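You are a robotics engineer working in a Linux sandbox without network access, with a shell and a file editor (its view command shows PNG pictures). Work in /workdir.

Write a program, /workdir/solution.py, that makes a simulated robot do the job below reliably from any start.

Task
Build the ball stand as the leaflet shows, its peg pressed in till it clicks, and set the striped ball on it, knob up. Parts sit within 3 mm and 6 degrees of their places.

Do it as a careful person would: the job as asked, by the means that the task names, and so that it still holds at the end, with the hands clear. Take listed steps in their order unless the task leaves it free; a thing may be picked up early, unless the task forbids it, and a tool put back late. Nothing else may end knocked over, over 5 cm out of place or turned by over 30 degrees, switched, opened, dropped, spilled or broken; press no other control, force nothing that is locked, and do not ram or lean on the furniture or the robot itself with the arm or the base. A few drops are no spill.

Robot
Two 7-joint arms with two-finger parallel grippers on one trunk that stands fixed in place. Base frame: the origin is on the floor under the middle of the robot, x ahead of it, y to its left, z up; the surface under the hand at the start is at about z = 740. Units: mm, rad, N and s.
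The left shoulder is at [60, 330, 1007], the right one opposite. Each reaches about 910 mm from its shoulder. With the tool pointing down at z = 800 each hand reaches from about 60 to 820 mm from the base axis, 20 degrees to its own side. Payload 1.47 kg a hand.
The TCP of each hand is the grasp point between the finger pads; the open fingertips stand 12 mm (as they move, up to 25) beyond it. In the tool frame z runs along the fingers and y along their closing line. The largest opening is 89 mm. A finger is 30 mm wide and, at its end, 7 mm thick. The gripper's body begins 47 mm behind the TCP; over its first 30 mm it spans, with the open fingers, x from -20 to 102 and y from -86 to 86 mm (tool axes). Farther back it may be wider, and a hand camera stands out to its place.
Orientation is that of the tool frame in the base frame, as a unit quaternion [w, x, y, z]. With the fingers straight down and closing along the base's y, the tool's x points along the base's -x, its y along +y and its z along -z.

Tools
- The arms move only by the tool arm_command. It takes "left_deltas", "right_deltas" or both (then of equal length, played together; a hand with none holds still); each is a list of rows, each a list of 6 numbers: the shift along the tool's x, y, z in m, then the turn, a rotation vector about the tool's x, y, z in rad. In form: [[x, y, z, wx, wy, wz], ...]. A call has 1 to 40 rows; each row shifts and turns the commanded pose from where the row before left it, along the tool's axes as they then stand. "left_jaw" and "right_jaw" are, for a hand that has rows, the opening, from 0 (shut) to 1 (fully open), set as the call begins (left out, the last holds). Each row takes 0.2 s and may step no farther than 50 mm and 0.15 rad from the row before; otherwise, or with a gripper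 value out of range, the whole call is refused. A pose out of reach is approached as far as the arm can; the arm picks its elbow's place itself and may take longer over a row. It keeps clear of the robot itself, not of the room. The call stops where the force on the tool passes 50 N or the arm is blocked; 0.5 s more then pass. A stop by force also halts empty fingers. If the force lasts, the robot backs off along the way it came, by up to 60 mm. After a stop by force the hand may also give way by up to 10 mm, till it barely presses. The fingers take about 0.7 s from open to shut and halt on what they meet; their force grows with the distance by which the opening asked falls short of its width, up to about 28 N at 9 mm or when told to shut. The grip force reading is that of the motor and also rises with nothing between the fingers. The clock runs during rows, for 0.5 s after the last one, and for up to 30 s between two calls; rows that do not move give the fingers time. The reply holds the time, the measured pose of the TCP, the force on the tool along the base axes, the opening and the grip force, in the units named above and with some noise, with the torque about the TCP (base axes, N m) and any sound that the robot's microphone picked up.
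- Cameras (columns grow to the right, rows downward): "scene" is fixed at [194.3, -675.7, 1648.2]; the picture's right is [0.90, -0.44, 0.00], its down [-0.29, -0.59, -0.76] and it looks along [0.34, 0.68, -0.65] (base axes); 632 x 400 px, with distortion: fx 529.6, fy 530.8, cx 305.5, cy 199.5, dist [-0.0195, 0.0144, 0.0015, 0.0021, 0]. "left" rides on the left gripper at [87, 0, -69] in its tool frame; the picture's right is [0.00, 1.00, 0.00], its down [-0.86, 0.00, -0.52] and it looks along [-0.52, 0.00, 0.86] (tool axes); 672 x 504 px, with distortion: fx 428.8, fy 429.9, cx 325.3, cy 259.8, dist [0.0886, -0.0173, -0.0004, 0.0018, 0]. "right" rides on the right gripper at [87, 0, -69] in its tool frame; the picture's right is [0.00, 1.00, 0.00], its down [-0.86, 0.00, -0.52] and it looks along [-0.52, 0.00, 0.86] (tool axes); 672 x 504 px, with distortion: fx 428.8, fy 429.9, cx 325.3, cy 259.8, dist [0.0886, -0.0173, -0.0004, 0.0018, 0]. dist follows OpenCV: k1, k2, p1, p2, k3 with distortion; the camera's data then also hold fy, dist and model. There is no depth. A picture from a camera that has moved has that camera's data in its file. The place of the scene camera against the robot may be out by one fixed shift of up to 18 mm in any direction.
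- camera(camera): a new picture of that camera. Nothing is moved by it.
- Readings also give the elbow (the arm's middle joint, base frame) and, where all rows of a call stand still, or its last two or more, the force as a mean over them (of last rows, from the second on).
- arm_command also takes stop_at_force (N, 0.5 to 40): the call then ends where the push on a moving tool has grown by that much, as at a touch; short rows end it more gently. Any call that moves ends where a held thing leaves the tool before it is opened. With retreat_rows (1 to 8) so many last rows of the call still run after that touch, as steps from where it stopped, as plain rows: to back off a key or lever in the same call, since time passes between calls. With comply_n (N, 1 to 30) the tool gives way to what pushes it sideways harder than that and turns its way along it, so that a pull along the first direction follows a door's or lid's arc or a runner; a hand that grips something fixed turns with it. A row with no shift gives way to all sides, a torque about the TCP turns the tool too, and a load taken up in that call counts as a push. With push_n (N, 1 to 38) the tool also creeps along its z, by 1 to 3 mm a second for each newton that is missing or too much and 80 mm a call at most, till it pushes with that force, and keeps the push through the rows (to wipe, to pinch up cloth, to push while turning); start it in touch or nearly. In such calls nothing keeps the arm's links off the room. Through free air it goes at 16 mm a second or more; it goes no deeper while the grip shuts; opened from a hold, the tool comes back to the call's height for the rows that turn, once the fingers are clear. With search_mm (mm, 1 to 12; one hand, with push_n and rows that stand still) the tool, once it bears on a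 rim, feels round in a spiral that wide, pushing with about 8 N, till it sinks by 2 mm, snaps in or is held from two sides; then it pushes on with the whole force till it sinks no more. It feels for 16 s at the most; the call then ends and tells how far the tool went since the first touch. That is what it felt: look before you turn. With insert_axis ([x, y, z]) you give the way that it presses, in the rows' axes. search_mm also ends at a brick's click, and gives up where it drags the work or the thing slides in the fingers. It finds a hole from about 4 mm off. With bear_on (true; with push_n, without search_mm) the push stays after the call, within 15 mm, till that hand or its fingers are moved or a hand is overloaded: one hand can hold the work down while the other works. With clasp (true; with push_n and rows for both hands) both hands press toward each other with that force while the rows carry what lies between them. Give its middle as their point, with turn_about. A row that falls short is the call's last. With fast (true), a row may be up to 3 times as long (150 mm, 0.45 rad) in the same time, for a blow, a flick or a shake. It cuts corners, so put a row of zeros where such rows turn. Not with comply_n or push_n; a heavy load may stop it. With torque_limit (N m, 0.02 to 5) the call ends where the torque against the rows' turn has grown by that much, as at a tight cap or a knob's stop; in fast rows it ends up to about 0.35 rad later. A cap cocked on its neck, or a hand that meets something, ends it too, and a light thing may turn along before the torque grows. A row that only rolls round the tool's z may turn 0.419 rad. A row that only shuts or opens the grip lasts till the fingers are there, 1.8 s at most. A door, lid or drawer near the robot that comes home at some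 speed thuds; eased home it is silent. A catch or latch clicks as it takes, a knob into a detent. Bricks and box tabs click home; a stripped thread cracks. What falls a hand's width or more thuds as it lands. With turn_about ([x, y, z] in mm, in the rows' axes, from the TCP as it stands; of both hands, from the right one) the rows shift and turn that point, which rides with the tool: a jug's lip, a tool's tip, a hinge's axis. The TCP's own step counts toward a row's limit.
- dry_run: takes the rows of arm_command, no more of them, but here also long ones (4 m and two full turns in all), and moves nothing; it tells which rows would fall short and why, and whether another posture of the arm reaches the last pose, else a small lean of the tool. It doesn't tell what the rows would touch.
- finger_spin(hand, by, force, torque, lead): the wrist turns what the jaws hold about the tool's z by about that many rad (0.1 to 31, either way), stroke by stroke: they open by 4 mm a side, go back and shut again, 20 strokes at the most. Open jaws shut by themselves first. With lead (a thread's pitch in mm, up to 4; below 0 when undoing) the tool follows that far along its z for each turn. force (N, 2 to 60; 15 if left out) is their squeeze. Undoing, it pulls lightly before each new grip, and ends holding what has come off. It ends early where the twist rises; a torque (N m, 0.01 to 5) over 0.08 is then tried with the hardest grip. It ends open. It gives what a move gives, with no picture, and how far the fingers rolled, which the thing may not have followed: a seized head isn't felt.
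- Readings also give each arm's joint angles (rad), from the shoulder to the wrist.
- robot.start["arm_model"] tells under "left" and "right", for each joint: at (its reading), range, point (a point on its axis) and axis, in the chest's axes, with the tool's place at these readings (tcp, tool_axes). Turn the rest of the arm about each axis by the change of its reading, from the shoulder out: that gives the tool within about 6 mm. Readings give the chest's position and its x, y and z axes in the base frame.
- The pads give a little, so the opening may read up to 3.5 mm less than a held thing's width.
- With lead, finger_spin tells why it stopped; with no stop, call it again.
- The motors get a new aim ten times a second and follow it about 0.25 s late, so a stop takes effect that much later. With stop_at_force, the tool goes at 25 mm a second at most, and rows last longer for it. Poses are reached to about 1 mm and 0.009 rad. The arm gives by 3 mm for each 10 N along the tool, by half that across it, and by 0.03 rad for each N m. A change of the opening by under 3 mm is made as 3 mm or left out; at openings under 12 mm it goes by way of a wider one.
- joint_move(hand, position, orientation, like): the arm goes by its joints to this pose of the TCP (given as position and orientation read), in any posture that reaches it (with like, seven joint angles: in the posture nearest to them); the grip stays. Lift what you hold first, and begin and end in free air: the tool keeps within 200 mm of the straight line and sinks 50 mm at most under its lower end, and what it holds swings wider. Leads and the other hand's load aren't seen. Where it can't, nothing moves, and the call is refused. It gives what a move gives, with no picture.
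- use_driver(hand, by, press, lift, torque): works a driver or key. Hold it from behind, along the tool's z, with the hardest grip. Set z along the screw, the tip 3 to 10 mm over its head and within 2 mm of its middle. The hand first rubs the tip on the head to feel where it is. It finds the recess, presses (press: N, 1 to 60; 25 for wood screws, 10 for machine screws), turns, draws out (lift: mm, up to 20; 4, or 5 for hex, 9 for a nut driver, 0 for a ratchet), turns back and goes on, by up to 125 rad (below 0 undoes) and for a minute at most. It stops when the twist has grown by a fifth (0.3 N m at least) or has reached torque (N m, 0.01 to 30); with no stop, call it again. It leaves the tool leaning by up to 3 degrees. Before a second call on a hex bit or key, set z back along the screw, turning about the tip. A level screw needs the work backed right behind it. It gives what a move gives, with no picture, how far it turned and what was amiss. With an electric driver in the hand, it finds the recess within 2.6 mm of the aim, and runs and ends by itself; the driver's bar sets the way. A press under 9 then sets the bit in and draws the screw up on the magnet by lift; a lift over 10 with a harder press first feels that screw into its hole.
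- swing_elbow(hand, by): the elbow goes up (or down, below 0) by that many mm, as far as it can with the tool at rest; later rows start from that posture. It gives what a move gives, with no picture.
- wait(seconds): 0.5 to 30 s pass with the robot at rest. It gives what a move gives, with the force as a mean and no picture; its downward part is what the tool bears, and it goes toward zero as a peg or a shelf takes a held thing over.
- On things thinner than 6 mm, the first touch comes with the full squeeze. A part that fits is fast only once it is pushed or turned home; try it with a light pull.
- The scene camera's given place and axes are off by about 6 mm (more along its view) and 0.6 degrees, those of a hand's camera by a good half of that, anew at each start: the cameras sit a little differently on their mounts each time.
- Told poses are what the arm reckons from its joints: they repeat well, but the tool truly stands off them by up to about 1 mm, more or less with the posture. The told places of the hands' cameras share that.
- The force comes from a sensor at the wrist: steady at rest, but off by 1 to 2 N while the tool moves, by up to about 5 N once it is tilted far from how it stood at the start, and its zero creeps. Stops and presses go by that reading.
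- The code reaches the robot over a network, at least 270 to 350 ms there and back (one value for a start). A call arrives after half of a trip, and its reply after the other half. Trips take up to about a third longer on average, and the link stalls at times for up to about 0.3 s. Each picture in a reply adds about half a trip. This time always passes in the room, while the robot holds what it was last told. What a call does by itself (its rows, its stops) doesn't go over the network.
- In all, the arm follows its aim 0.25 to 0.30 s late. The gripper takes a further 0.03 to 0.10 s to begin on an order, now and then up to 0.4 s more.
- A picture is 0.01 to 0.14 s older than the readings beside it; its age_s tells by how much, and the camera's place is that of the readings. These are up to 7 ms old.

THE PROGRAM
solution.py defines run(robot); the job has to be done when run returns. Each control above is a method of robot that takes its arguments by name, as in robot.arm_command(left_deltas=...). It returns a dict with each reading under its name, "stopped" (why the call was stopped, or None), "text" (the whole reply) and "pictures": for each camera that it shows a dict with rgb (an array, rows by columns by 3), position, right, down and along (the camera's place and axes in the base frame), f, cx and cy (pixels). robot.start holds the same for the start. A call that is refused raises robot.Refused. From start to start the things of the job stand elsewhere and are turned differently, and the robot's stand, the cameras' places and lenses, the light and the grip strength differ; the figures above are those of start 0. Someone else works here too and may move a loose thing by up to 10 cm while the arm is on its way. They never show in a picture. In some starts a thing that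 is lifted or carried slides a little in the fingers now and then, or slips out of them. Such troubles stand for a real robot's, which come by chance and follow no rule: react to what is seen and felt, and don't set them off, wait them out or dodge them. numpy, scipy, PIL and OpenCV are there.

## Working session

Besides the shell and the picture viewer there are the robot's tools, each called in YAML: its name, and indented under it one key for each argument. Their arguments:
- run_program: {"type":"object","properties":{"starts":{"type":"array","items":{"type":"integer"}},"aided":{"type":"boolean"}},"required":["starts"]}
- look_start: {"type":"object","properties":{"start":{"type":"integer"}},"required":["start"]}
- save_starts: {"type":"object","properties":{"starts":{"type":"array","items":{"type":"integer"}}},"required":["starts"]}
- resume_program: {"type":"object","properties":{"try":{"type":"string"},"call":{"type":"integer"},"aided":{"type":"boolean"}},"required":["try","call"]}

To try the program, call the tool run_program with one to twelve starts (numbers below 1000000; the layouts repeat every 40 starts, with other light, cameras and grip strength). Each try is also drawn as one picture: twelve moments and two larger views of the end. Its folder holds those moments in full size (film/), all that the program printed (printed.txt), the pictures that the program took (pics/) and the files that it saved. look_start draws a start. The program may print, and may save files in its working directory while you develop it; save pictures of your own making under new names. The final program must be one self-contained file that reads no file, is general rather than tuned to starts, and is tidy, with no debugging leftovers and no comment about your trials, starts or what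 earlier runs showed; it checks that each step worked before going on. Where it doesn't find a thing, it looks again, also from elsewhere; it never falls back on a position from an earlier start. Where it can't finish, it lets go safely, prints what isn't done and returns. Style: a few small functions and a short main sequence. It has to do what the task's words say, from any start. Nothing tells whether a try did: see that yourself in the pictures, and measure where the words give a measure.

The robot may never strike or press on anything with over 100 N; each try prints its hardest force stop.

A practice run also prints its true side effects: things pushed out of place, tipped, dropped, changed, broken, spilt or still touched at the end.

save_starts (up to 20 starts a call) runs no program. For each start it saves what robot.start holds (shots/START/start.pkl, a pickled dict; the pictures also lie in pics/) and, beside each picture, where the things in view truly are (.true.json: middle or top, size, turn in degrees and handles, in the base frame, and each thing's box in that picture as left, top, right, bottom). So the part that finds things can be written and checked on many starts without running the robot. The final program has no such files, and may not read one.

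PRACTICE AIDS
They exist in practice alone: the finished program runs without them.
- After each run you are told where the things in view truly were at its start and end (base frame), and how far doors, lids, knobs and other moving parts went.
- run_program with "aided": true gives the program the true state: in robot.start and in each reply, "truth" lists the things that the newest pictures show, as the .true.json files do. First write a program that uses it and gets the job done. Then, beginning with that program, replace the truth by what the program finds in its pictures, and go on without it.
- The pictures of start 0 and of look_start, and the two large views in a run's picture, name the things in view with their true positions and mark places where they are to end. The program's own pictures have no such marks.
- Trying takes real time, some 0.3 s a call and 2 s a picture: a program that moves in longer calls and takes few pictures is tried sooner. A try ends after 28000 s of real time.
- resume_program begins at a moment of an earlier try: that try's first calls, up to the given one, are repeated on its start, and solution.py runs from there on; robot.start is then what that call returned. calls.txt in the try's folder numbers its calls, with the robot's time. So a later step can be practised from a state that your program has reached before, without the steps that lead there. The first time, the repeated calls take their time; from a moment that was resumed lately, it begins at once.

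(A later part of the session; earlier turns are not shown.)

```bash
cd /workdir; cat > truthlib.py <<'E'
import json,pickle
def things(s):
    t={}
    for c in ['scene','left','right']:
        for x in json.load(open(f'/workdir/shots/{s}/pics/000_{c}.true.json'))['things']:
            t[(x['name'],tuple(x['centre']))]=x
    return list(t.values())
def start(s): return pickle.load(open(f'/workdir/shots/{s}/start.pkl','rb'))
E
python3 -c "
from truthlib import *
for s in range(40):
    d=start(s);T=things(s)
    f=lambda n:' '.join('(%d,%d,%d|%d,%d)'%(*x['centre'],x['yaw'],x['tilt']) for x in T if x['name']==n)
    print(s,len(T),'ball',f('striped ball'),'peg',f('locking peg'),'ring',f('top ring'),'blk',f('peg block'),'cork',f('cork ring'),'leaf',f('leaflet'), set(x['name'] for x in T)-{'striped ball','locking peg','top ring','peg block','cork ring','leaflet','lower rail','cross rail','slotted post'})
print()
for s in range(40):
    d=start(s);T=things(s)
    f=lambda n:' '.join('(%d,%d,%d|%d,%d)'%(*x['centre'],x['yaw'],x['tilt']) for x in T if x['name']==n)
    print(s,'low',f('lower rail'),'cross',f('cross rail'),'posts',f('slotted post'))
print(set((x['name'],tuple(x['size'])) for s in range(40) for x in things(s)))
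"
```

```text
0 10 ball (633,-163,801|1,0) peg (811,-44,748|-109,91) ring (676,-31,745|-166,0) blk  cork (575,-265,747|-90,0) leaf  set()
1 11 ball (684,-5,801|112,0) peg (701,146,748|72,91) ring (837,-160,745|-119,0) blk (575,-105,752|-90,0) cork (625,-265,747|-90,0) leaf  set()
2 11 ball (809,-183,799|-52,32) peg (422,-159,748|-15,91) ring (811,-189,745|-157,0) blk (525,-255,752|-90,0) cork (575,-415,747|-90,0) leaf  set()
3 12 ball (410,-238,801|-162,0) peg (683,-47,748|43,91) ring (703,-203,745|177,0) blk (525,-155,752|-90,0) cork (575,-315,747|-90,0) leaf (814,303,873|-97,0) set()
4 11 ball (745,-230,801|-23,0) peg (640,-162,748|70,91) ring (643,-21,745|90,0) blk (575,-205,752|-90,0) cork (625,-365,747|-90,0) leaf  set()
5 11 ball (383,-25,801|-71,0) peg (642,116,748|126,91) ring (765,-83,745|-39,0) blk (525,-55,752|-90,0) cork (575,-215,747|-90,0) leaf  set()
6 11 ball (662,-124,801|155,0) peg (479,-261,748|-4,91) ring (632,85,745|87,0) blk (525,-155,752|-90,0) cork (575,-315,747|-90,0) leaf  set()
7 11 ball (449,80,801|-103,0) peg (594,123,748|-163,91) ring (737,-161,745|108,0) blk (525,-55,752|-90,0) cork (575,-215,747|-90,0) leaf  set()
8 12 ball (575,-215,809|-90,0) peg (427,-223,748|78,91) ring (717,-127,745|-99,0) blk (525,-55,752|-90,0) cork (575,-215,747|-90,0) leaf (859,275,873|-103,0) set()
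9 11 ball (645,-191,783|-33,111) peg (616,0,748|1,91) ring (733,-14,745|-104,0) blk (575,-105,752|-90,0) cork (625,-265,747|-90,0) leaf  set()
10 11 ball (707,-135,801|-162,0) peg (466,-8,748|-6,91) ring (802,-61,745|-1,0) blk (575,-105,752|-90,0) cork (625,-265,747|-90,0) leaf  set()
11 11 ball (628,-359,809|-103,0) peg (435,-167,748|22,91) ring (711,-161,745|-63,0) blk (525,-155,752|-90,0) cork (628,-359,747|-103,0) leaf  set()
12 12 ball (461,-310,809|-93,0) peg (424,9,748|8,91) ring (726,-198,745|-9,0) blk (525,-155,752|-90,0) cork (461,-310,747|-93,0) leaf (853,219,873|-93,0) set()
13 11 ball (828,-418,781|161,124) peg (512,113,748|-44,91) ring (835,-220,745|35,0) blk (525,-155,752|-90,0) cork (575,-315,747|-90,0) leaf  set()
14 12 ball (728,-366,781|-26,124) peg (580,-10,748|-79,91) ring (753,-172,745|-61,0) blk (575,-105,752|-90,0) cork (625,-265,747|-90,0) leaf (878,315,873|-107,0) set()
15 11 ball (671,-60,801|99,0) peg (393,85,748|-35,91) ring (694,-198,745|-99,0) blk (525,-155,752|-90,0) cork (575,-315,747|-90,0) leaf  set()
16 11 ball (741,-166,801|17,0) peg (542,-104,748|-147,91) ring (873,-186,745|0,0) blk (625,-155,752|-90,0) cork (675,-315,747|-90,0) leaf  set()
17 12 ball (573,-348,809|-81,0) peg (540,-19,748|40,91) ring (723,-121,745|108,0) blk (525,-155,752|-90,0) cork (573,-348,747|-81,0) leaf (786,217,873|-95,0) set()
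18 11 ball (869,-48,801|112,0) peg (742,-11,748|166,91) ring (655,-152,745|-83,0) blk (525,-105,752|-90,0) cork (575,-265,747|-90,0) leaf  set()
19 11 ball (401,-293,801|99,0) peg (487,58,748|-180,91) ring (799,-233,745|127,0) blk (525,-155,752|-90,0) cork (575,-315,747|-90,0) leaf  set()
20 11 ball (643,-99,801|-163,0) peg (538,-33,748|-152,91) ring (777,-188,745|-41,0) blk (525,-155,752|-90,0) cork (575,-315,747|-90,0) leaf  set()
21 11 ball (545,-360,809|-99,0) peg (383,-44,748|-152,91) ring (742,-125,745|51,0) blk (525,-155,752|-90,0) cork (545,-360,747|-99,0) leaf  set()
22 16 ball (534,-13,801|180,0) peg (631,-46,748|133,91) ring (737,-231,745|138,0) blk (525,-155,752|-90,0) cork (575,-315,747|-90,0) leaf  {'ball board', 'cream ball', 'yellow ball', 'blue ball', 'red ball'}
23 11 ball (736,-146,811|-110,0) peg (579,-12,748|5,91) ring (700,-135,745|-96,0) blk (525,-105,752|-90,0) cork (575,-265,747|-90,0) leaf  set()
24 11 ball (671,-355,809|-125,0) peg (605,-12,748|39,91) ring (707,-194,745|-89,0) blk (525,-255,752|-90,0) cork (671,-355,747|-125,0) leaf  set()
25 11 ball (576,-28,801|-73,0) peg (469,134,748|139,91) ring (769,-82,745|54,0) blk (525,-155,752|-90,0) cork (575,-315,747|-90,0) leaf  set()
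26 12 ball (597,-283,809|-61,0) peg (624,-448,748|20,91) ring (744,-64,745|-178,0) blk (525,-155,752|-90,0) cork (597,-283,747|-61,0) leaf (779,244,873|-96,0) set()
27 10 ball (793,-122,799|140,29) peg (682,25,748|48,91) ring (788,-115,745|-168,0) blk (625,-155,752|-90,0) cork  leaf  set()
28 11 ball (734,-329,801|-87,0) peg (715,-13,748|147,91) ring (758,-181,745|0,0) blk (575,-155,752|-90,0) cork (625,-315,747|-90,0) leaf  set()
29 11 ball (388,-259,801|86,0) peg (647,37,748|10,91) ring (733,-186,745|108,0) blk (525,-155,752|-90,0) cork (575,-315,747|-90,0) leaf  set()
30 10 ball (746,-282,809|-102,0) peg (603,-166,748|26,91) ring (782,-57,745|-29,0) blk (575,-105,752|-90,0) cork  leaf  set()
31 11 ball (677,-320,781|-137,124) peg (492,0,748|66,91) ring (755,-142,745|80,0) blk (525,-155,752|-90,0) cork (575,-315,747|-90,0) leaf  set()
32 11 ball (440,-190,809|-60,0) peg (576,228,748|-43,91) ring (700,-57,745|109,0) blk (525,-55,752|-90,0) cork (440,-190,747|-60,0) leaf  set()
33 11 ball (737,-297,781|104,124) peg (506,-86,748|-27,91) ring (784,-107,745|21,0) blk (575,-105,752|-90,0) cork (625,-265,747|-90,0) leaf  set()
34 11 ball (580,-121,785|-153,103) peg (480,-229,748|152,91) ring (483,29,745|-37,0) blk (575,-205,752|-90,0) cork (625,-365,747|-90,0) leaf  set()
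35 12 ball (586,-123,785|-81,103) peg (450,-176,748|112,91) ring (760,-94,745|-93,0) blk (525,-155,752|-90,0) cork (575,-315,747|-90,0) leaf (851,236,873|-89,0) set()
36 12 ball (677,-44,801|-173,0) peg (753,-375,748|-157,91) ring (830,-176,745|-15,0) blk (575,-155,752|-90,0) cork (625,-315,747|-90,0) leaf (918,233,873|-87,0) set()
37 11 ball (653,-155,811|164,0) peg (660,16,748|-178,91) ring (706,-168,745|-49,0) blk (525,-105,752|-90,0) cork (575,-265,747|-90,0) leaf  set()
38 11 ball (683,-79,811|18,0) peg (445,-213,748|149,91) ring (733,-85,745|-107,0) blk (525,-155,752|-90,0) cork (575,-315,747|-90,0) leaf  set()
39 12 ball (652,-155,801|-86,0) peg (620,-63,748|-65,91) ring (818,-204,745|68,0) blk (525,-205,752|-90,0) cork (575,-365,747|-90,0) leaf (818,221,873|-101,0) set()

0 low (616,132,752|19,0) cross (487,150,752|78,0) posts (593,197,782|15,0) (438,300,782|-117,0) (642,213,782|-109,0) (509,322,782|32,0)
1 low (498,-101,752|-79,0) cross (514,159,752|43,0) posts (643,142,782|17,0) (747,172,782|-118,0) (616,98,782|-55,0) (588,296,782|-33,0)
2 low (561,-73,752|-92,0) cross (445,-89,752|-5,0) posts (475,-24,782|1,0) (539,34,782|-113,0) (657,107,782|-101,0) (619,35,782|-38,0)
3 low (439,30,752|-13,0) cross (558,333,752|-17,0) posts (557,178,782|11,0) (459,144,782|-92,0) (520,208,782|-78,0) (518,143,782|-25,0)
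4 low (475,-119,752|-121,0) cross (565,233,752|92,0) posts (612,119,782|22,0) (617,199,782|-80,0) (672,133,782|-87,0) (567,103,782|-6,0)
5 low (549,93,752|135,0) cross (458,279,752|48,0) posts (644,181,782|-25,0) (530,380,782|-72,0) (552,216,782|-84,0) (675,227,782|37,0)
6 low (437,23,752|171,0) cross (602,322,752|-152,0) posts (593,190,782|-19,0) (451,253,782|-116,0) (514,112,782|-59,0) (771,121,782|5,0)
7 low (603,57,752|-10,0) cross (470,363,752|40,0) posts (545,182,782|-30,0) (573,353,782|-108,0) (559,224,782|-71,0) (626,271,782|-28,0)
8 low (650,97,752|-103,0) cross (488,60,752|-68,0) posts (571,155,782|-21,0) (543,239,782|-116,0) (636,209,782|-71,0) (530,369,782|-8,0)
9 low (503,24,752|96,0) cross (550,204,752|95,0) posts (662,104,782|-17,0) (495,275,782|-81,0) (614,237,782|-103,0) (728,285,782|4,0)
10 low (520,206,752|-28,0) cross (548,69,752|-83,0) posts (717,172,782|15,0) (504,306,782|-81,0) (629,124,782|-120,0) (678,257,782|3,0)
11 low (548,120,752|-165,0) cross (607,-9,752|15,0) posts (570,48,782|3,0) (450,263,782|-122,0) (668,70,782|-82,0) (676,232,782|-18,0)
12 low (515,29,752|-100,0) cross (654,-17,752|-139,0) posts (519,208,782|10,0) (590,167,782|-92,0) (601,106,782|-98,0) (535,271,782|12,0)
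13 low (690,25,752|40,0) cross (434,239,752|-56,0) posts (603,139,782|-1,0) (558,160,782|-58,0) (704,161,782|-97,0) (613,263,782|21,0)
14 low (543,99,752|46,0) cross (752,1,752|163,0) posts (506,252,782|-4,0) (623,288,782|-87,0) (668,125,782|-61,0) (662,345,782|12,0)
15 low (639,366,752|-145,0) cross (690,192,752|76,0) posts (463,91,782|7,0) (459,151,782|-110,0) (623,196,782|-78,0) (576,169,782|13,0)
16 low (572,-17,752|146,0) cross (645,96,752|161,0) posts (656,160,782|-31,0) (651,217,782|-93,0) (740,193,782|-99,0) (609,227,782|38,0)
17 low (389,76,752|116,0) cross (388,-125,752|-91,0) posts (531,68,782|-6,0) (594,271,782|-63,0) (586,117,782|-76,0) (638,283,782|-6,0)
18 low (622,31,752|-106,0) cross (499,224,752|90,0) posts (543,135,782|-29,0) (645,332,782|-67,0) (703,210,782|-126,0) (552,222,782|18,0)
19 low (521,136,752|-179,0) cross (633,-39,752|89,0) posts (593,69,782|-28,0) (579,225,782|-70,0) (523,181,782|-110,0) (620,189,782|4,0)
20 low (592,87,752|-151,0) cross (675,358,752|-57,0) posts (435,71,782|-37,0) (559,239,782|-101,0) (685,184,782|-97,0) (547,201,782|1,0)
21 low (524,-28,752|116,0) cross (707,220,752|83,0) posts (467,201,782|28,0) (597,277,782|-88,0) (564,135,782|-91,0) (566,211,782|-12,0)
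22 low (620,-94,752|1,0) cross (661,116,752|-170,0) posts (536,156,782|30,0) (706,234,782|-89,0) (618,187,782|-78,0) (526,227,782|-35,0)
23 low (532,63,752|-6,0) cross (745,270,752|106,0) posts (512,234,782|-23,0) (687,322,782|-90,0) (683,179,782|-71,0) (674,243,782|3,0)
24 low (671,-23,752|79,0) cross (486,-117,752|-92,0) posts (598,51,782|-11,0) (518,18,782|-90,0) (614,101,782|-98,0) (663,151,782|-1,0)
25 low (444,-27,752|95,0) cross (419,222,752|-175,0) posts (592,66,782|39,0) (590,128,782|-77,0) (702,189,782|-129,0) (540,284,782|9,0)
26 low (555,59,752|87,0) cross (455,85,752|-87,0) posts (599,170,782|23,0) (458,234,782|-84,0) (582,222,782|-96,0) (581,294,782|34,0)
27 low (694,115,752|-25,0) cross (510,-87,752|-176,0) posts (539,75,782|-20,0) (570,215,782|-50,0) (681,194,782|-109,0) (618,235,782|-13,0)
28 low (545,235,752|-88,0) cross (617,43,752|-101,0) posts (503,120,782|-37,0) (642,172,782|-87,0) (745,93,782|-94,0) (592,198,782|-20,0)
29 low (701,-49,752|171,0) cross (444,83,752|31,0) posts (524,184,782|-29,0) (547,242,782|-52,0) (542,109,782|-78,0) (598,175,782|3,0)
30 low (574,42,752|-160,0) cross (620,356,752|-7,0) posts (553,125,782|22,0) (528,177,782|-100,0) (645,140,782|-114,0) (716,211,782|-11,0)
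31 low (628,-2,752|168,0) cross (686,105,752|-163,0) posts (543,163,782|-34,0) (682,190,782|-119,0) (502,135,782|-94,0) (616,254,782|-4,0)
32 low (596,120,752|-117,0) cross (502,180,752|-103,0) posts (694,256,782|-11,0) (575,331,782|-115,0) (669,177,782|-68,0) (688,341,782|-12,0)
33 low (652,65,752|-43,0) cross (476,103,752|-57,0) posts (627,157,782|-26,0) (489,286,782|-100,0) (682,205,782|-84,0) (639,348,782|26,0)
34 low (633,-176,752|-90,0) cross (738,-42,752|-24,0) posts (645,49,782|-27,0) (631,124,782|-59,0) (698,118,782|-122,0) (712,231,782|9,0)
35 low (533,55,752|-64,0) cross (551,369,752|29,0) posts (612,121,782|29,0) (522,205,782|-73,0) (669,158,782|-75,0) (633,223,782|0,0)
36 low (444,46,752|114,0) cross (753,107,752|72,0) posts (662,60,782|-15,0) (641,187,782|-84,0) (692,169,782|-104,0) (574,175,782|-5,0)
37 low (447,88,752|-141,0) cross (576,80,752|98,0) posts (471,238,782|-12,0) (546,287,782|-100,0) (589,221,782|-98,0) (629,242,782|21,0)
38 low (594,45,752|-16,0) cross (597,348,752|-25,0) posts (447,119,782|34,0) (555,154,782|-72,0) (700,147,782|-123,0) (603,140,782|-23,0)
39 low (415,-11,752|-159,0) cross (556,-63,752|-95,0) posts (567,138,782|-24,0) (583,217,782|-59,0) (627,12,782|-93,0) (607,172,782|37,0)
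{('cross rail', (152.0, 20.0, 24.0)), ('slotted post', (18.0, 18.0, 84.0)), ('top ring', (134.0, 134.0, 10.0)), ('cork ring', (72.0, 72.0, 14.0)), ('cream ball', (42.0, 42.0, 84.0)), ('blue ball', (42.0, 42.0, 84.0)), ('red ball', (42.0, 42.0, 84.0)), ('yellow ball', (42.0, 42.0, 84.0)), ('locking peg', (16.0, 16.0, 34.0)), ('peg block', (50.0, 50.0, 24.0)), ('leaflet', (420.0, 193.0, 265.0)), ('striped ball', (96.0, 96.0, 122.0)), ('lower rail', (152.0, 20.0, 24.0)), ('ball board', (132.0, 270.0, 20.0))}
```

```bash
cd /workdir; mkdir -p v; python3 -c "
import cv2,numpy as np
for k in range(2):
    ims=[cv2.imread(f'shots/{s}/pics/000_scene.png') for s in range(k*12,k*12+12)]
    ims=[cv2.putText(cv2.resize(i,(632,400)),str(k*12+j),(5,25),0,1,(0,0,255),2) for j,i in enumerate(ims)]
    cv2.imwrite(f'v/m{k}.png',np.vstack([np.hstack(ims[r*3:r*3+3]) for r in range(4)]))
"
```

```text
(no output)
```

View /workdir/v/m0.png

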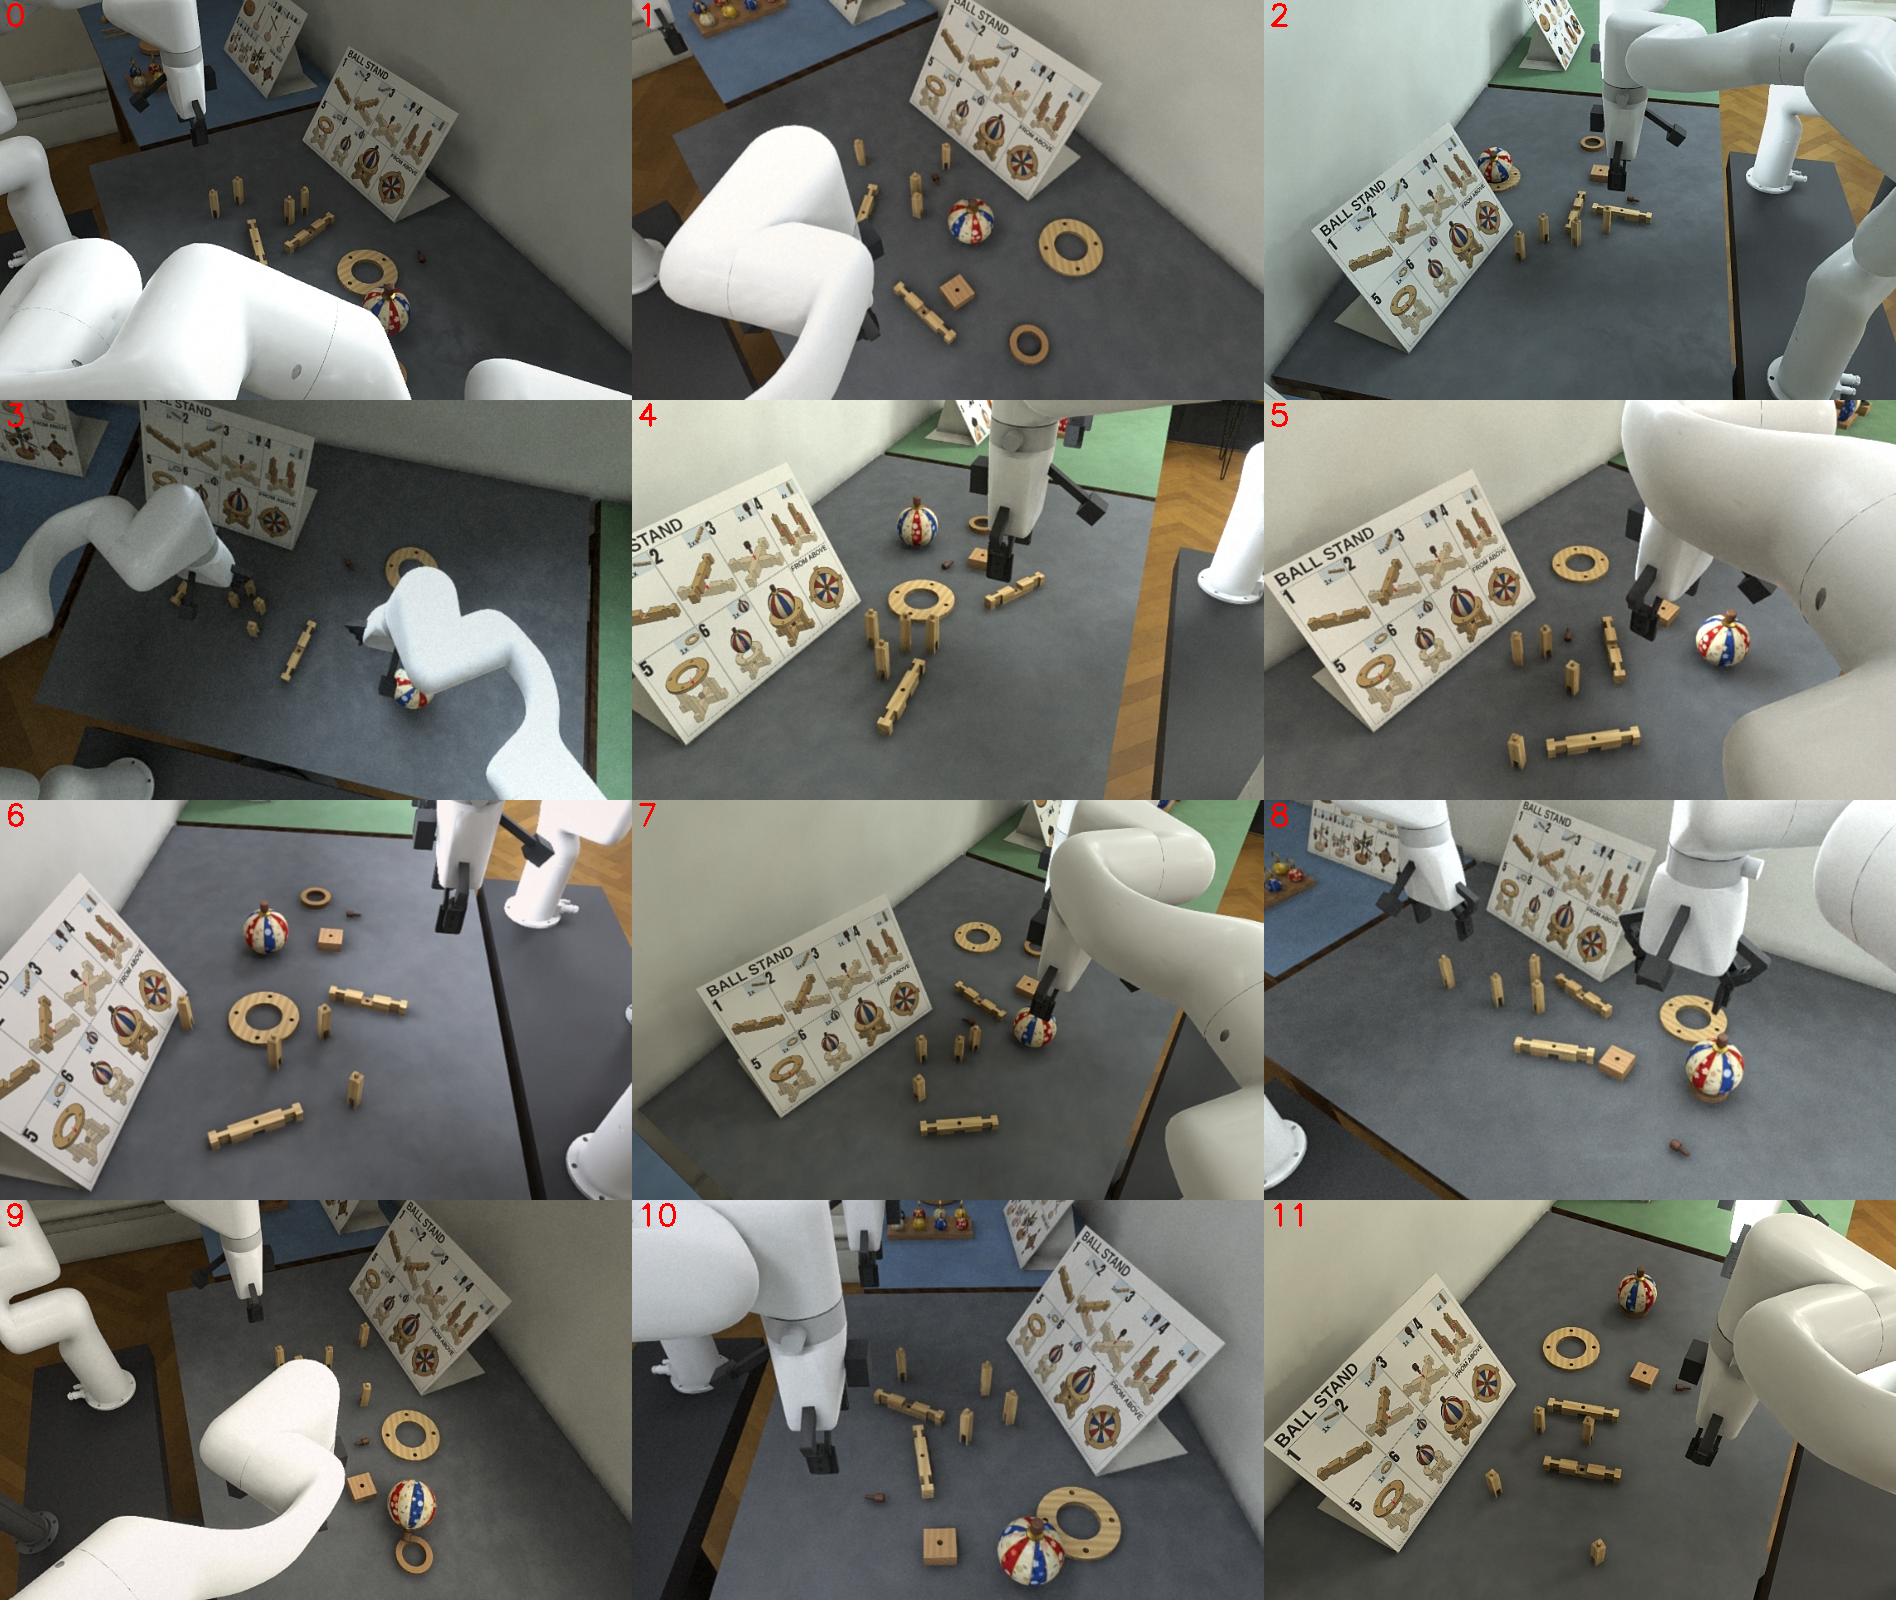

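```bash
cd /workdir; python3 -c "
import cv2,numpy as np
L=[13,14,23,27,31,33,34,35,37,38,22,30]
ims=[cv2.imread(f'shots/{s}/pics/000_scene.png') for s in L]
ims=[cv2.putText(cv2.resize(i,(632,400)),str(L[j]),(5,25),0,1,(0,0,255),2) for j,i in enumerate(ims)]
cv2.imwrite(f'v/m1.png',np.vstack([np.hstack(ims[r*3:r*3+3]) for r in range(4)]))
"
```

```text
(no output)
```

View /workdir/v/m1.png

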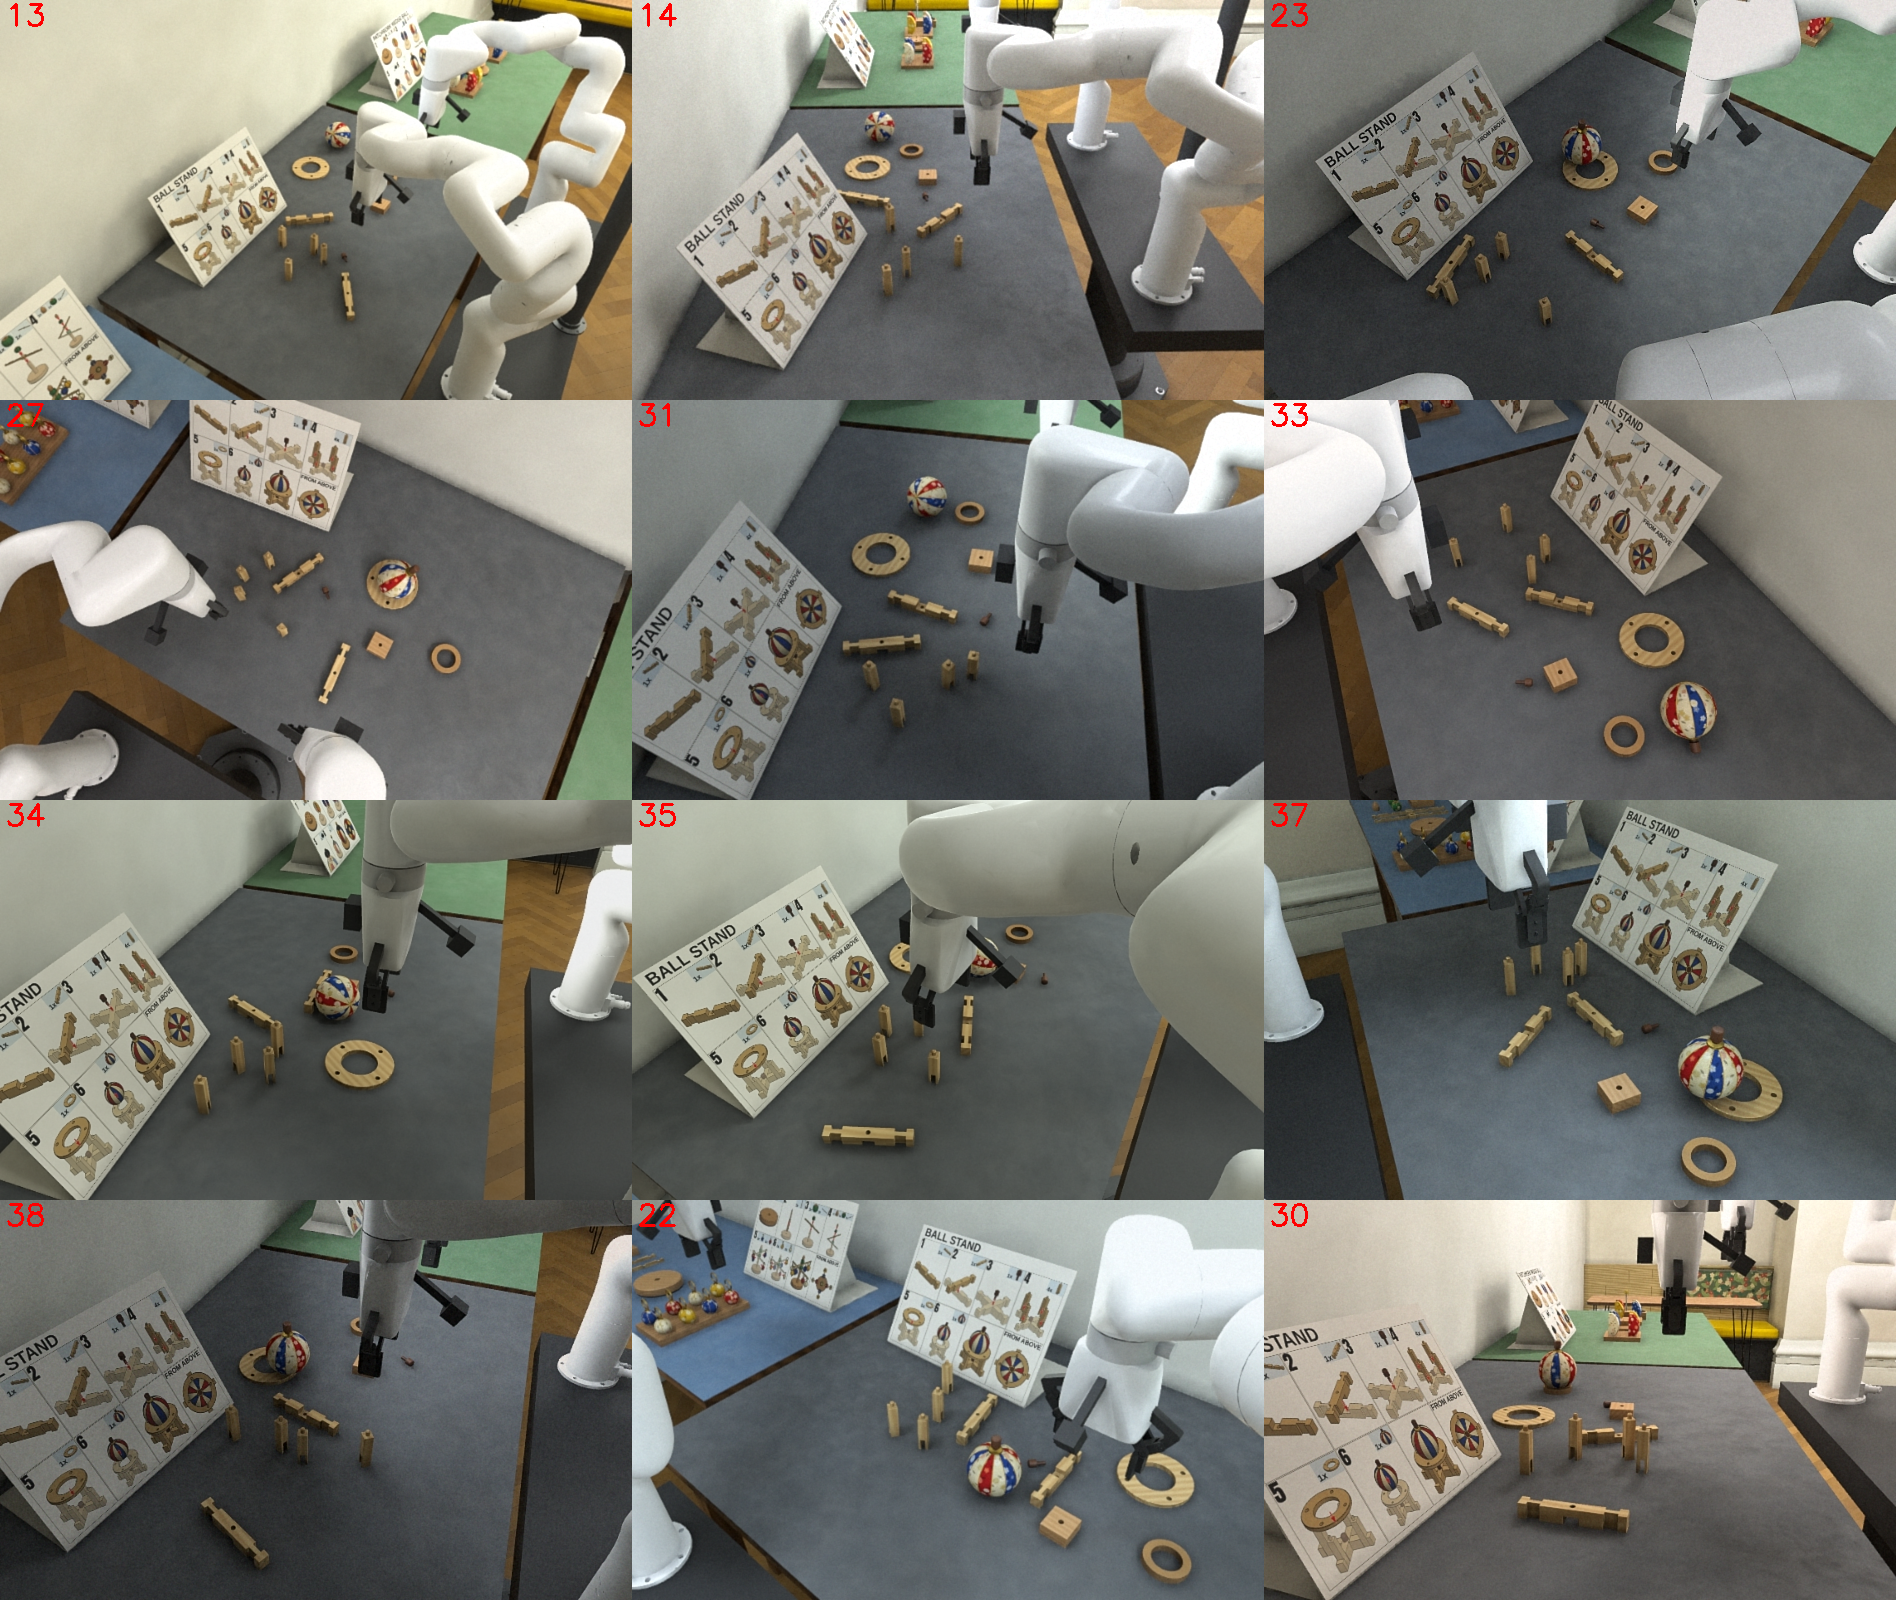

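```bash
mkdir -p /workdir/dev && cd /workdir && cat > dev/base0.py <<'E'
import numpy as np, cv2, pickle, json, os
from scipy.spatial.transform import Rotation as Rot

def quat_to_R(q): return Rot.from_quat([q[1],q[2],q[3],q[0]]).as_matrix()
def R_to_quat(R):
    x,y,z,w=Rot.from_matrix(R).as_quat(); return [float(w),float(x),float(y),float(z)]
def rot(axis,deg): return Rot.from_rotvec(np.radians(deg)*np.array(axis,float)/np.linalg.norm(axis)).as_matrix()
DOWN=np.diag([-1.,1,-1])
def down(yaw,pitch=0): return rot([0,0,1],yaw)@rot([0,1,0],-pitch)@DOWN

class Arm:
    def __init__(s,robot,name):
        s.robot,s.name=robot,name; s.take(robot.start)
    def take(s,r):
        s.r=r; s.p=np.array(r[s.name+'_position'],float); s.R=quat_to_R(r[s.name+'_orientation']); return r
    def rows(s,p,R,step=40,turn=0.12):
        rv=Rot.from_matrix(s.R.T@R).as_rotvec(); d=np.array(p,float)-s.p
        n=max(1,int(np.ceil(max(np.linalg.norm(d)/step,np.linalg.norm(rv)/turn))))
        out=[]
        for i in range(n):
            Ri=s.R@Rot.from_rotvec(rv*i/n).as_matrix()
            out.append([*map(float,Ri.T@d/n/1000),*map(float,rv/n)])
        return out
    def move(s,p,R=None,jaw=None,step=40,**kw):
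        R=s.R if R is None else R
        rows=s.rows(p,R,step)
        if jaw is not None: kw[s.name+'_jaw']=jaw
        for i in range(0,len(rows),40):
            r=s.take(s.robot.arm_command(**{s.name+'_deltas':rows[i:i+40]},**kw))
            if r['stopped']: print('STOP',r['stopped']); break
        return r
    def look(s):
        r=s.robot.camera(camera=s.name); return r['pictures'][s.name]
    def cam_at(s,target,dist,R):
        c=np.array(target,float)-dist*(R@np.array([-0.517,0,0.856]))
        return c-R@np.array([87,0,-69.])
E
cat > dev/t1.py <<'E'
def run(robot):
    print(os.getcwd(), os.listdir('.'))
    print(robot.start.get('truth'))
    L=Arm(robot,'left');Rr=Arm(robot,'right')
    r=Rr.move([450,-400,1050])
    print(r.keys(), r['text'], list(r.get('pictures',{})))
    pics=[]
    def view(A,t,d,R):
        p=A.cam_at(t,d,R)
        r=A.move(p,R); print(np.round(p), A.p, r['time_s'], r[A.name+'_joint angles'])
        r=robot.camera(camera=A.name); pics.append(r['pictures'][A.name]); print(r.keys())
    view(L,[790,300,880],330,down(-5,30))
    view(L,[790,400,880],210,down(-5,30))
    view(L,[790,200,880],210,down(-5,30))
    L.move([450,300,1000],down(0))
    view(L,[558,333,752],190,down(70))
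    view(L,[558,333,752],190,down(-20))
    L.move([450,300,1000],down(0))
    view(L,[459,144,790],170,down(0))
    view(L,[439,30,752],190,down(-90))
    L.move([450,300,1000],down(0))
    view(Rr,[683,-47,748],160,down(0))
    view(Rr,[703,-203,745],200,down(0))
    view(Rr,[525,-155,752],260,down(0))
    view(Rr,[410,-238,840],190,down(0,10))
    pickle.dump(pics,open('pics.pkl','wb'))
E
cat dev/base0.py dev/t1.py > solution.py
```

```text
(no output)
```

run_program:
  starts: [3]
  aided: true

```text
start 3: the program ran to its end; ended at 44 s after 26 calls; force stops 0; side effects: none; picture: runs/004_start3/film.png
truly, at the start (base frame, mm): lower rail middle [439.0, 30.0, 752.0], turned -13.0 degrees; cross rail middle [558.0, 333.0, 752.0], turned -17.0 degrees; slotted post middle [557.0, 178.0, 782.0], turned 11.0 degrees; slotted post middle [459.0, 144.0, 782.0], turned -92.0 degrees; slotted post middle [520.0, 208.0, 782.0], turned -78.0 degrees; slotted post middle [518.0, 143.0, 782.0], turned -25.0 degrees; top ring middle [703.0, -203.0, 745.0], turned 177.0 degrees; striped ball middle [410.0, -238.0, 801.0], turned -162.0 degrees; locking peg middle [683.0, -47.0, 748.0], turned 43.0 degrees; peg block middle [525.0, -155.0, 752.0], turned -90.0 degrees; cork ring middle [575.0, -315.0, 747.0], turned -90.0 degrees; leaflet middle [814.0, 303.0, 873.0], turned -97.0 degrees
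truly, at the end (base frame, mm): lower rail middle [439.0, 30.0, 752.0], turned -13.0 degrees; cross rail middle [558.0, 333.0, 752.0], turned -17.0 degrees; slotted post middle [557.0, 178.0, 782.0], turned 11.0 degrees; slotted post middle [459.0, 144.0, 782.0], turned -92.0 degrees; slotted post middle [520.0, 208.0, 782.0], turned -78.0 degrees; slotted post middle [518.0, 143.0, 782.0], turned -25.0 degrees; top ring middle [703.0, -203.0, 745.0], turned 177.0 degrees; striped ball middle [410.0, -238.0, 801.0], turned -162.0 degrees; locking peg middle [683.0, -47.0, 748.0], turned 43.0 degrees; peg block middle [525.0, -155.0, 752.0], turned -90.0 degrees; cork ring middle [575.0, -315.0, 747.0], turned -90.0 degrees; leaflet middle [814.0, 303.0, 873.0], turned -97.0 degrees
0.9, 210.8, 984.7]
left_orientation: [-0.001, -0.001, 1.0, -0.002]
left_wrist_force: [-0.3, 0.1, 0.0]
left_moment: [0.0, -0.06, -0.01]
left_opening: 88.8
left_grip_force: 0.0
left_joint angles: [1.716, -0.401, -1.29, 2.066, -0.407, 1.22, -2.546]
left_elbow: [124.0, 422.9, 1282.1]
right_position: [449.8, -400.2, 1050.3]
right_orientation: [0.001, 0.002, 1.0, 0.003]
right_wrist_force: [-0.1, 0.1, -0.1]
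right_moment: [-0.02, -0.03, 0.0]
right_opening: 88.8
right_grip_force: 0.2
right_joint angles: [0.976, -0.532, -0.916, 2.072, -0.414, 1.426, -2.943]
right_elbow: [27.0, -454.0, 1275.9]
right joints allow a turn about the tool's z of: [6.283, -0.698]
chest position: [-0.0, -0.1, 1007.0]
chest axes: [[1.0, -0.0001, -0.0001], [0.0001, 1.0, 0.0], [0.0001, 0.0, 1.0]] []
[ 612.  316. 1023.] [ 611.2  315.2 1023.9] 4.2 [1.51, -0.506, -1.349, 2.126, -0.777, 0.709, -2.679]
dict_keys(['stopped', 'text', 'taken', 'truth', 'pictures'])
[716. 406. 965.] [716.  407.4 964.2] 6.6 [2.005, -0.731, -1.918, 1.761, -0.911, 0.693, -2.822]
dict_keys(['stopped', 'text', 'taken', 'truth', 'pictures'])
[716. 206. 965.] [716.7 205.3 966.4] 9.3 [2.438, -0.653, -2.026, 1.723, -1.0, 0.742, -2.421]
dict_keys(['stopped', 'text', 'taken', 'truth', 'pictures'])
[554. 322. 846.] [553.1 323.2 843.9] 15.5 [2.183, -0.461, -2.1, 2.086, -0.525, 0.892, -1.531]
dict_keys(['stopped', 'text', 'taken', 'truth', 'pictures'])
[547. 337. 846.] [547.9 336.6 845.5] 19.7 [1.951, -0.668, -1.84, 2.091, -0.789, 1.005, -2.962]
dict_keys(['stopped', 'text', 'taken', 'truth', 'pictures'])
[458. 144. 867.] [456.7 144.1 865.5] 24.3 [2.21, -0.262, -1.742, 2.288, -0.349, 0.852, -2.438]
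dict_keys(['stopped', 'text', 'taken', 'truth', 'pictures'])
[439.  41. 846.] [440.3  51.5 848.2] 28.4 [2.552, -1.656, -1.3, 2.089, -1.515, 1.84, -3.058]
dict_keys(['stopped', 'text', 'taken', 'truth', 'pictures'])
[687. -47. 816.] [686.6 -46.9 813.4] 36.1 [0.67, 1.002, -0.456, 1.04, 0.412, 1.185, -2.894]
dict_keys(['stopped', 'text', 'taken', 'truth', 'pictures'])
[ 687. -203.  847.] [ 686.8 -204.1  848.8] 38.5 [0.407, 0.714, -0.29, 1.395, 0.213, 1.063, -3.06]
dict_keys(['stopped', 'text', 'taken', 'truth', 'pictures'])
[ 478. -155.  906.] [ 477.1 -154.7  905.3] 41.3 [0.642, 0.016, -0.244, 2.211, 0.002, 0.913, -2.745]
dict_keys(['stopped', 'text', 'taken', 'truth', 'pictures'])
[ 383. -238.  930.] [ 383.  -238.5  929.6] 43.7 [0.578, -0.567, -0.269, 2.697, -0.265, 0.85, -2.644]
dict_keys(['stopped', 'text', 'taken', 'truth', 'pictures'])
```

```bash
cd /workdir/runs/004_start3; ls . pics film; head -c 1500 printed.txt; cat calls.txt | cut -c1-200 | head -12
```

```text
.:
calls.txt
film
film.png
pics
pics.pkl
printed.txt
solution.py

film:
00_0s.png
01_7s.png
02_7s.png
03_12s.png
04_20s.png
05_20s.png
06_28s.png
07_28s.png
08_36s.png
09_41s.png
10_41s.png
11_44s.png

pics:
000_left.json
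000_left.png
000_right.json
000_right.png
000_scene.json
000_scene.png
003_left.json
003_left.png
006_left.json
006_left.png
008_left.json
008_left.png
012_left.json
012_left.png
015_left.json
015_left.png
018_left.json
018_left.png
021_left.json
021_left.png
025_right.json
025_right.png
027_right.json
027_right.png
030_right.json
030_right.png
032_right.json
032_right.png
/workdir/runs/004_start3 ['.link', 'solution.py', 'printed.txt', 'pics']
[{'name': 'lower rail', 'centre': [439.0, 30.0, 752.0], 'size': [152.0, 20.0, 24.0], 'yaw': -13.0, 'tilt': 0, 'foot_top_z': [740.0, 764.0]}, {'name': 'cross rail', 'centre': [558.0, 333.0, 752.0], 'size': [152.0, 20.0, 24.0], 'yaw': -17.0, 'tilt': 0, 'foot_top_z': [740.0, 764.0]}, {'name': 'slotted post', 'centre': [557.0, 178.0, 782.0], 'size': [18.0, 18.0, 84.0], 'yaw': 11.0, 'tilt': 0, 'foot_top_z': [740.0, 824.0]}, {'name': 'slotted post', 'centre': [459.0, 144.0, 782.0], 'size': [18.0, 18.0, 84.0], 'yaw': -92.0, 'tilt': 0, 'foot_top_z': [740.0, 824.0]}, {'name': 'slotted post', 'centre': [520.0, 208.0, 782.0], 'size': [18.0, 18.0, 84.0], 'yaw': -78.0, 'tilt': 0, 'foot_top_z': [740.0, 824.0]}, {'name': 'slotted post', 'centre': [518.0, 143.0, 782.0], 'size': [18.0, 18.0, 84.0], 'yaw': -25.0, 'tilt': 0, 'foot_top_z': [740.0, 824.0]}, {'name': 'top ring', 'centre': [703.0, -203.0, 745.0], 'size': [134.0, 134.0, 10.0], 'yaw': 177.0, 'tilt': 0, 'foot_top_z': [740.0, 750.0]}, {'name': 'striped ball', 'centre': [410.0, -238.0, 801.0], 'size': [96.0, 96.0, 122.0], 'yaw': -162.0, 'tilt': 0, 'foot_top_z': [740.0, 862.0]}, {'name': 'locking peg', 'centre': [683.0, -47.0, 748.0], 'size': [16.0, 16.0, 34.0], 'yaw': 43.0, 'tilt': 91, 'foot_top_z': [740.0, 756.0]}, {'name': 'peg block', 'centre': [525.0, -155.0, 752.0], 'size': [50.0, 50.0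, 24.0], 'yaw': -90.0, 'tilt': 0, 'foot_top_z': [740.0, 764.0]}, {'name': 'c1 2.3 s arm_command
2 4.2 s arm_command
3 4.5 s camera
4 6.6 s arm_command
5 6.9 s camera
6 9.3 s arm_command
7 9.7 s camera
8 12.3 s arm_command
9 15.5 s arm_command
10 15.8 s camera
11 19.7 s arm_command
12 20.0 s camera
```

```bash
cd /workdir/runs/004_start3/pics; python3 -c "
import cv2,numpy as np
def m(L,out,n=2,s=1.5):
    ims=[cv2.resize(cv2.imread(f+'.png'),None,fx=s,fy=s,interpolation=cv2.INTER_CUBIC) for f in L]
    ims=[np.clip(255*(i/np.percentile(i,99.8))**0.8,0,255).astype('uint8') for i in ims]
    cv2.imwrite(out,np.vstack([np.hstack(ims[r:r+n]) for r in range(0,len(ims),n)]))
m(['006_left','008_left'],'/workdir/v/a.png')
m(['012_left','015_left','018_left','021_left'],'/workdir/v/b.png')
m(['025_right','027_right','030_right','032_right'],'/workdir/v/c.png')
"
```

```text
(no output)
```

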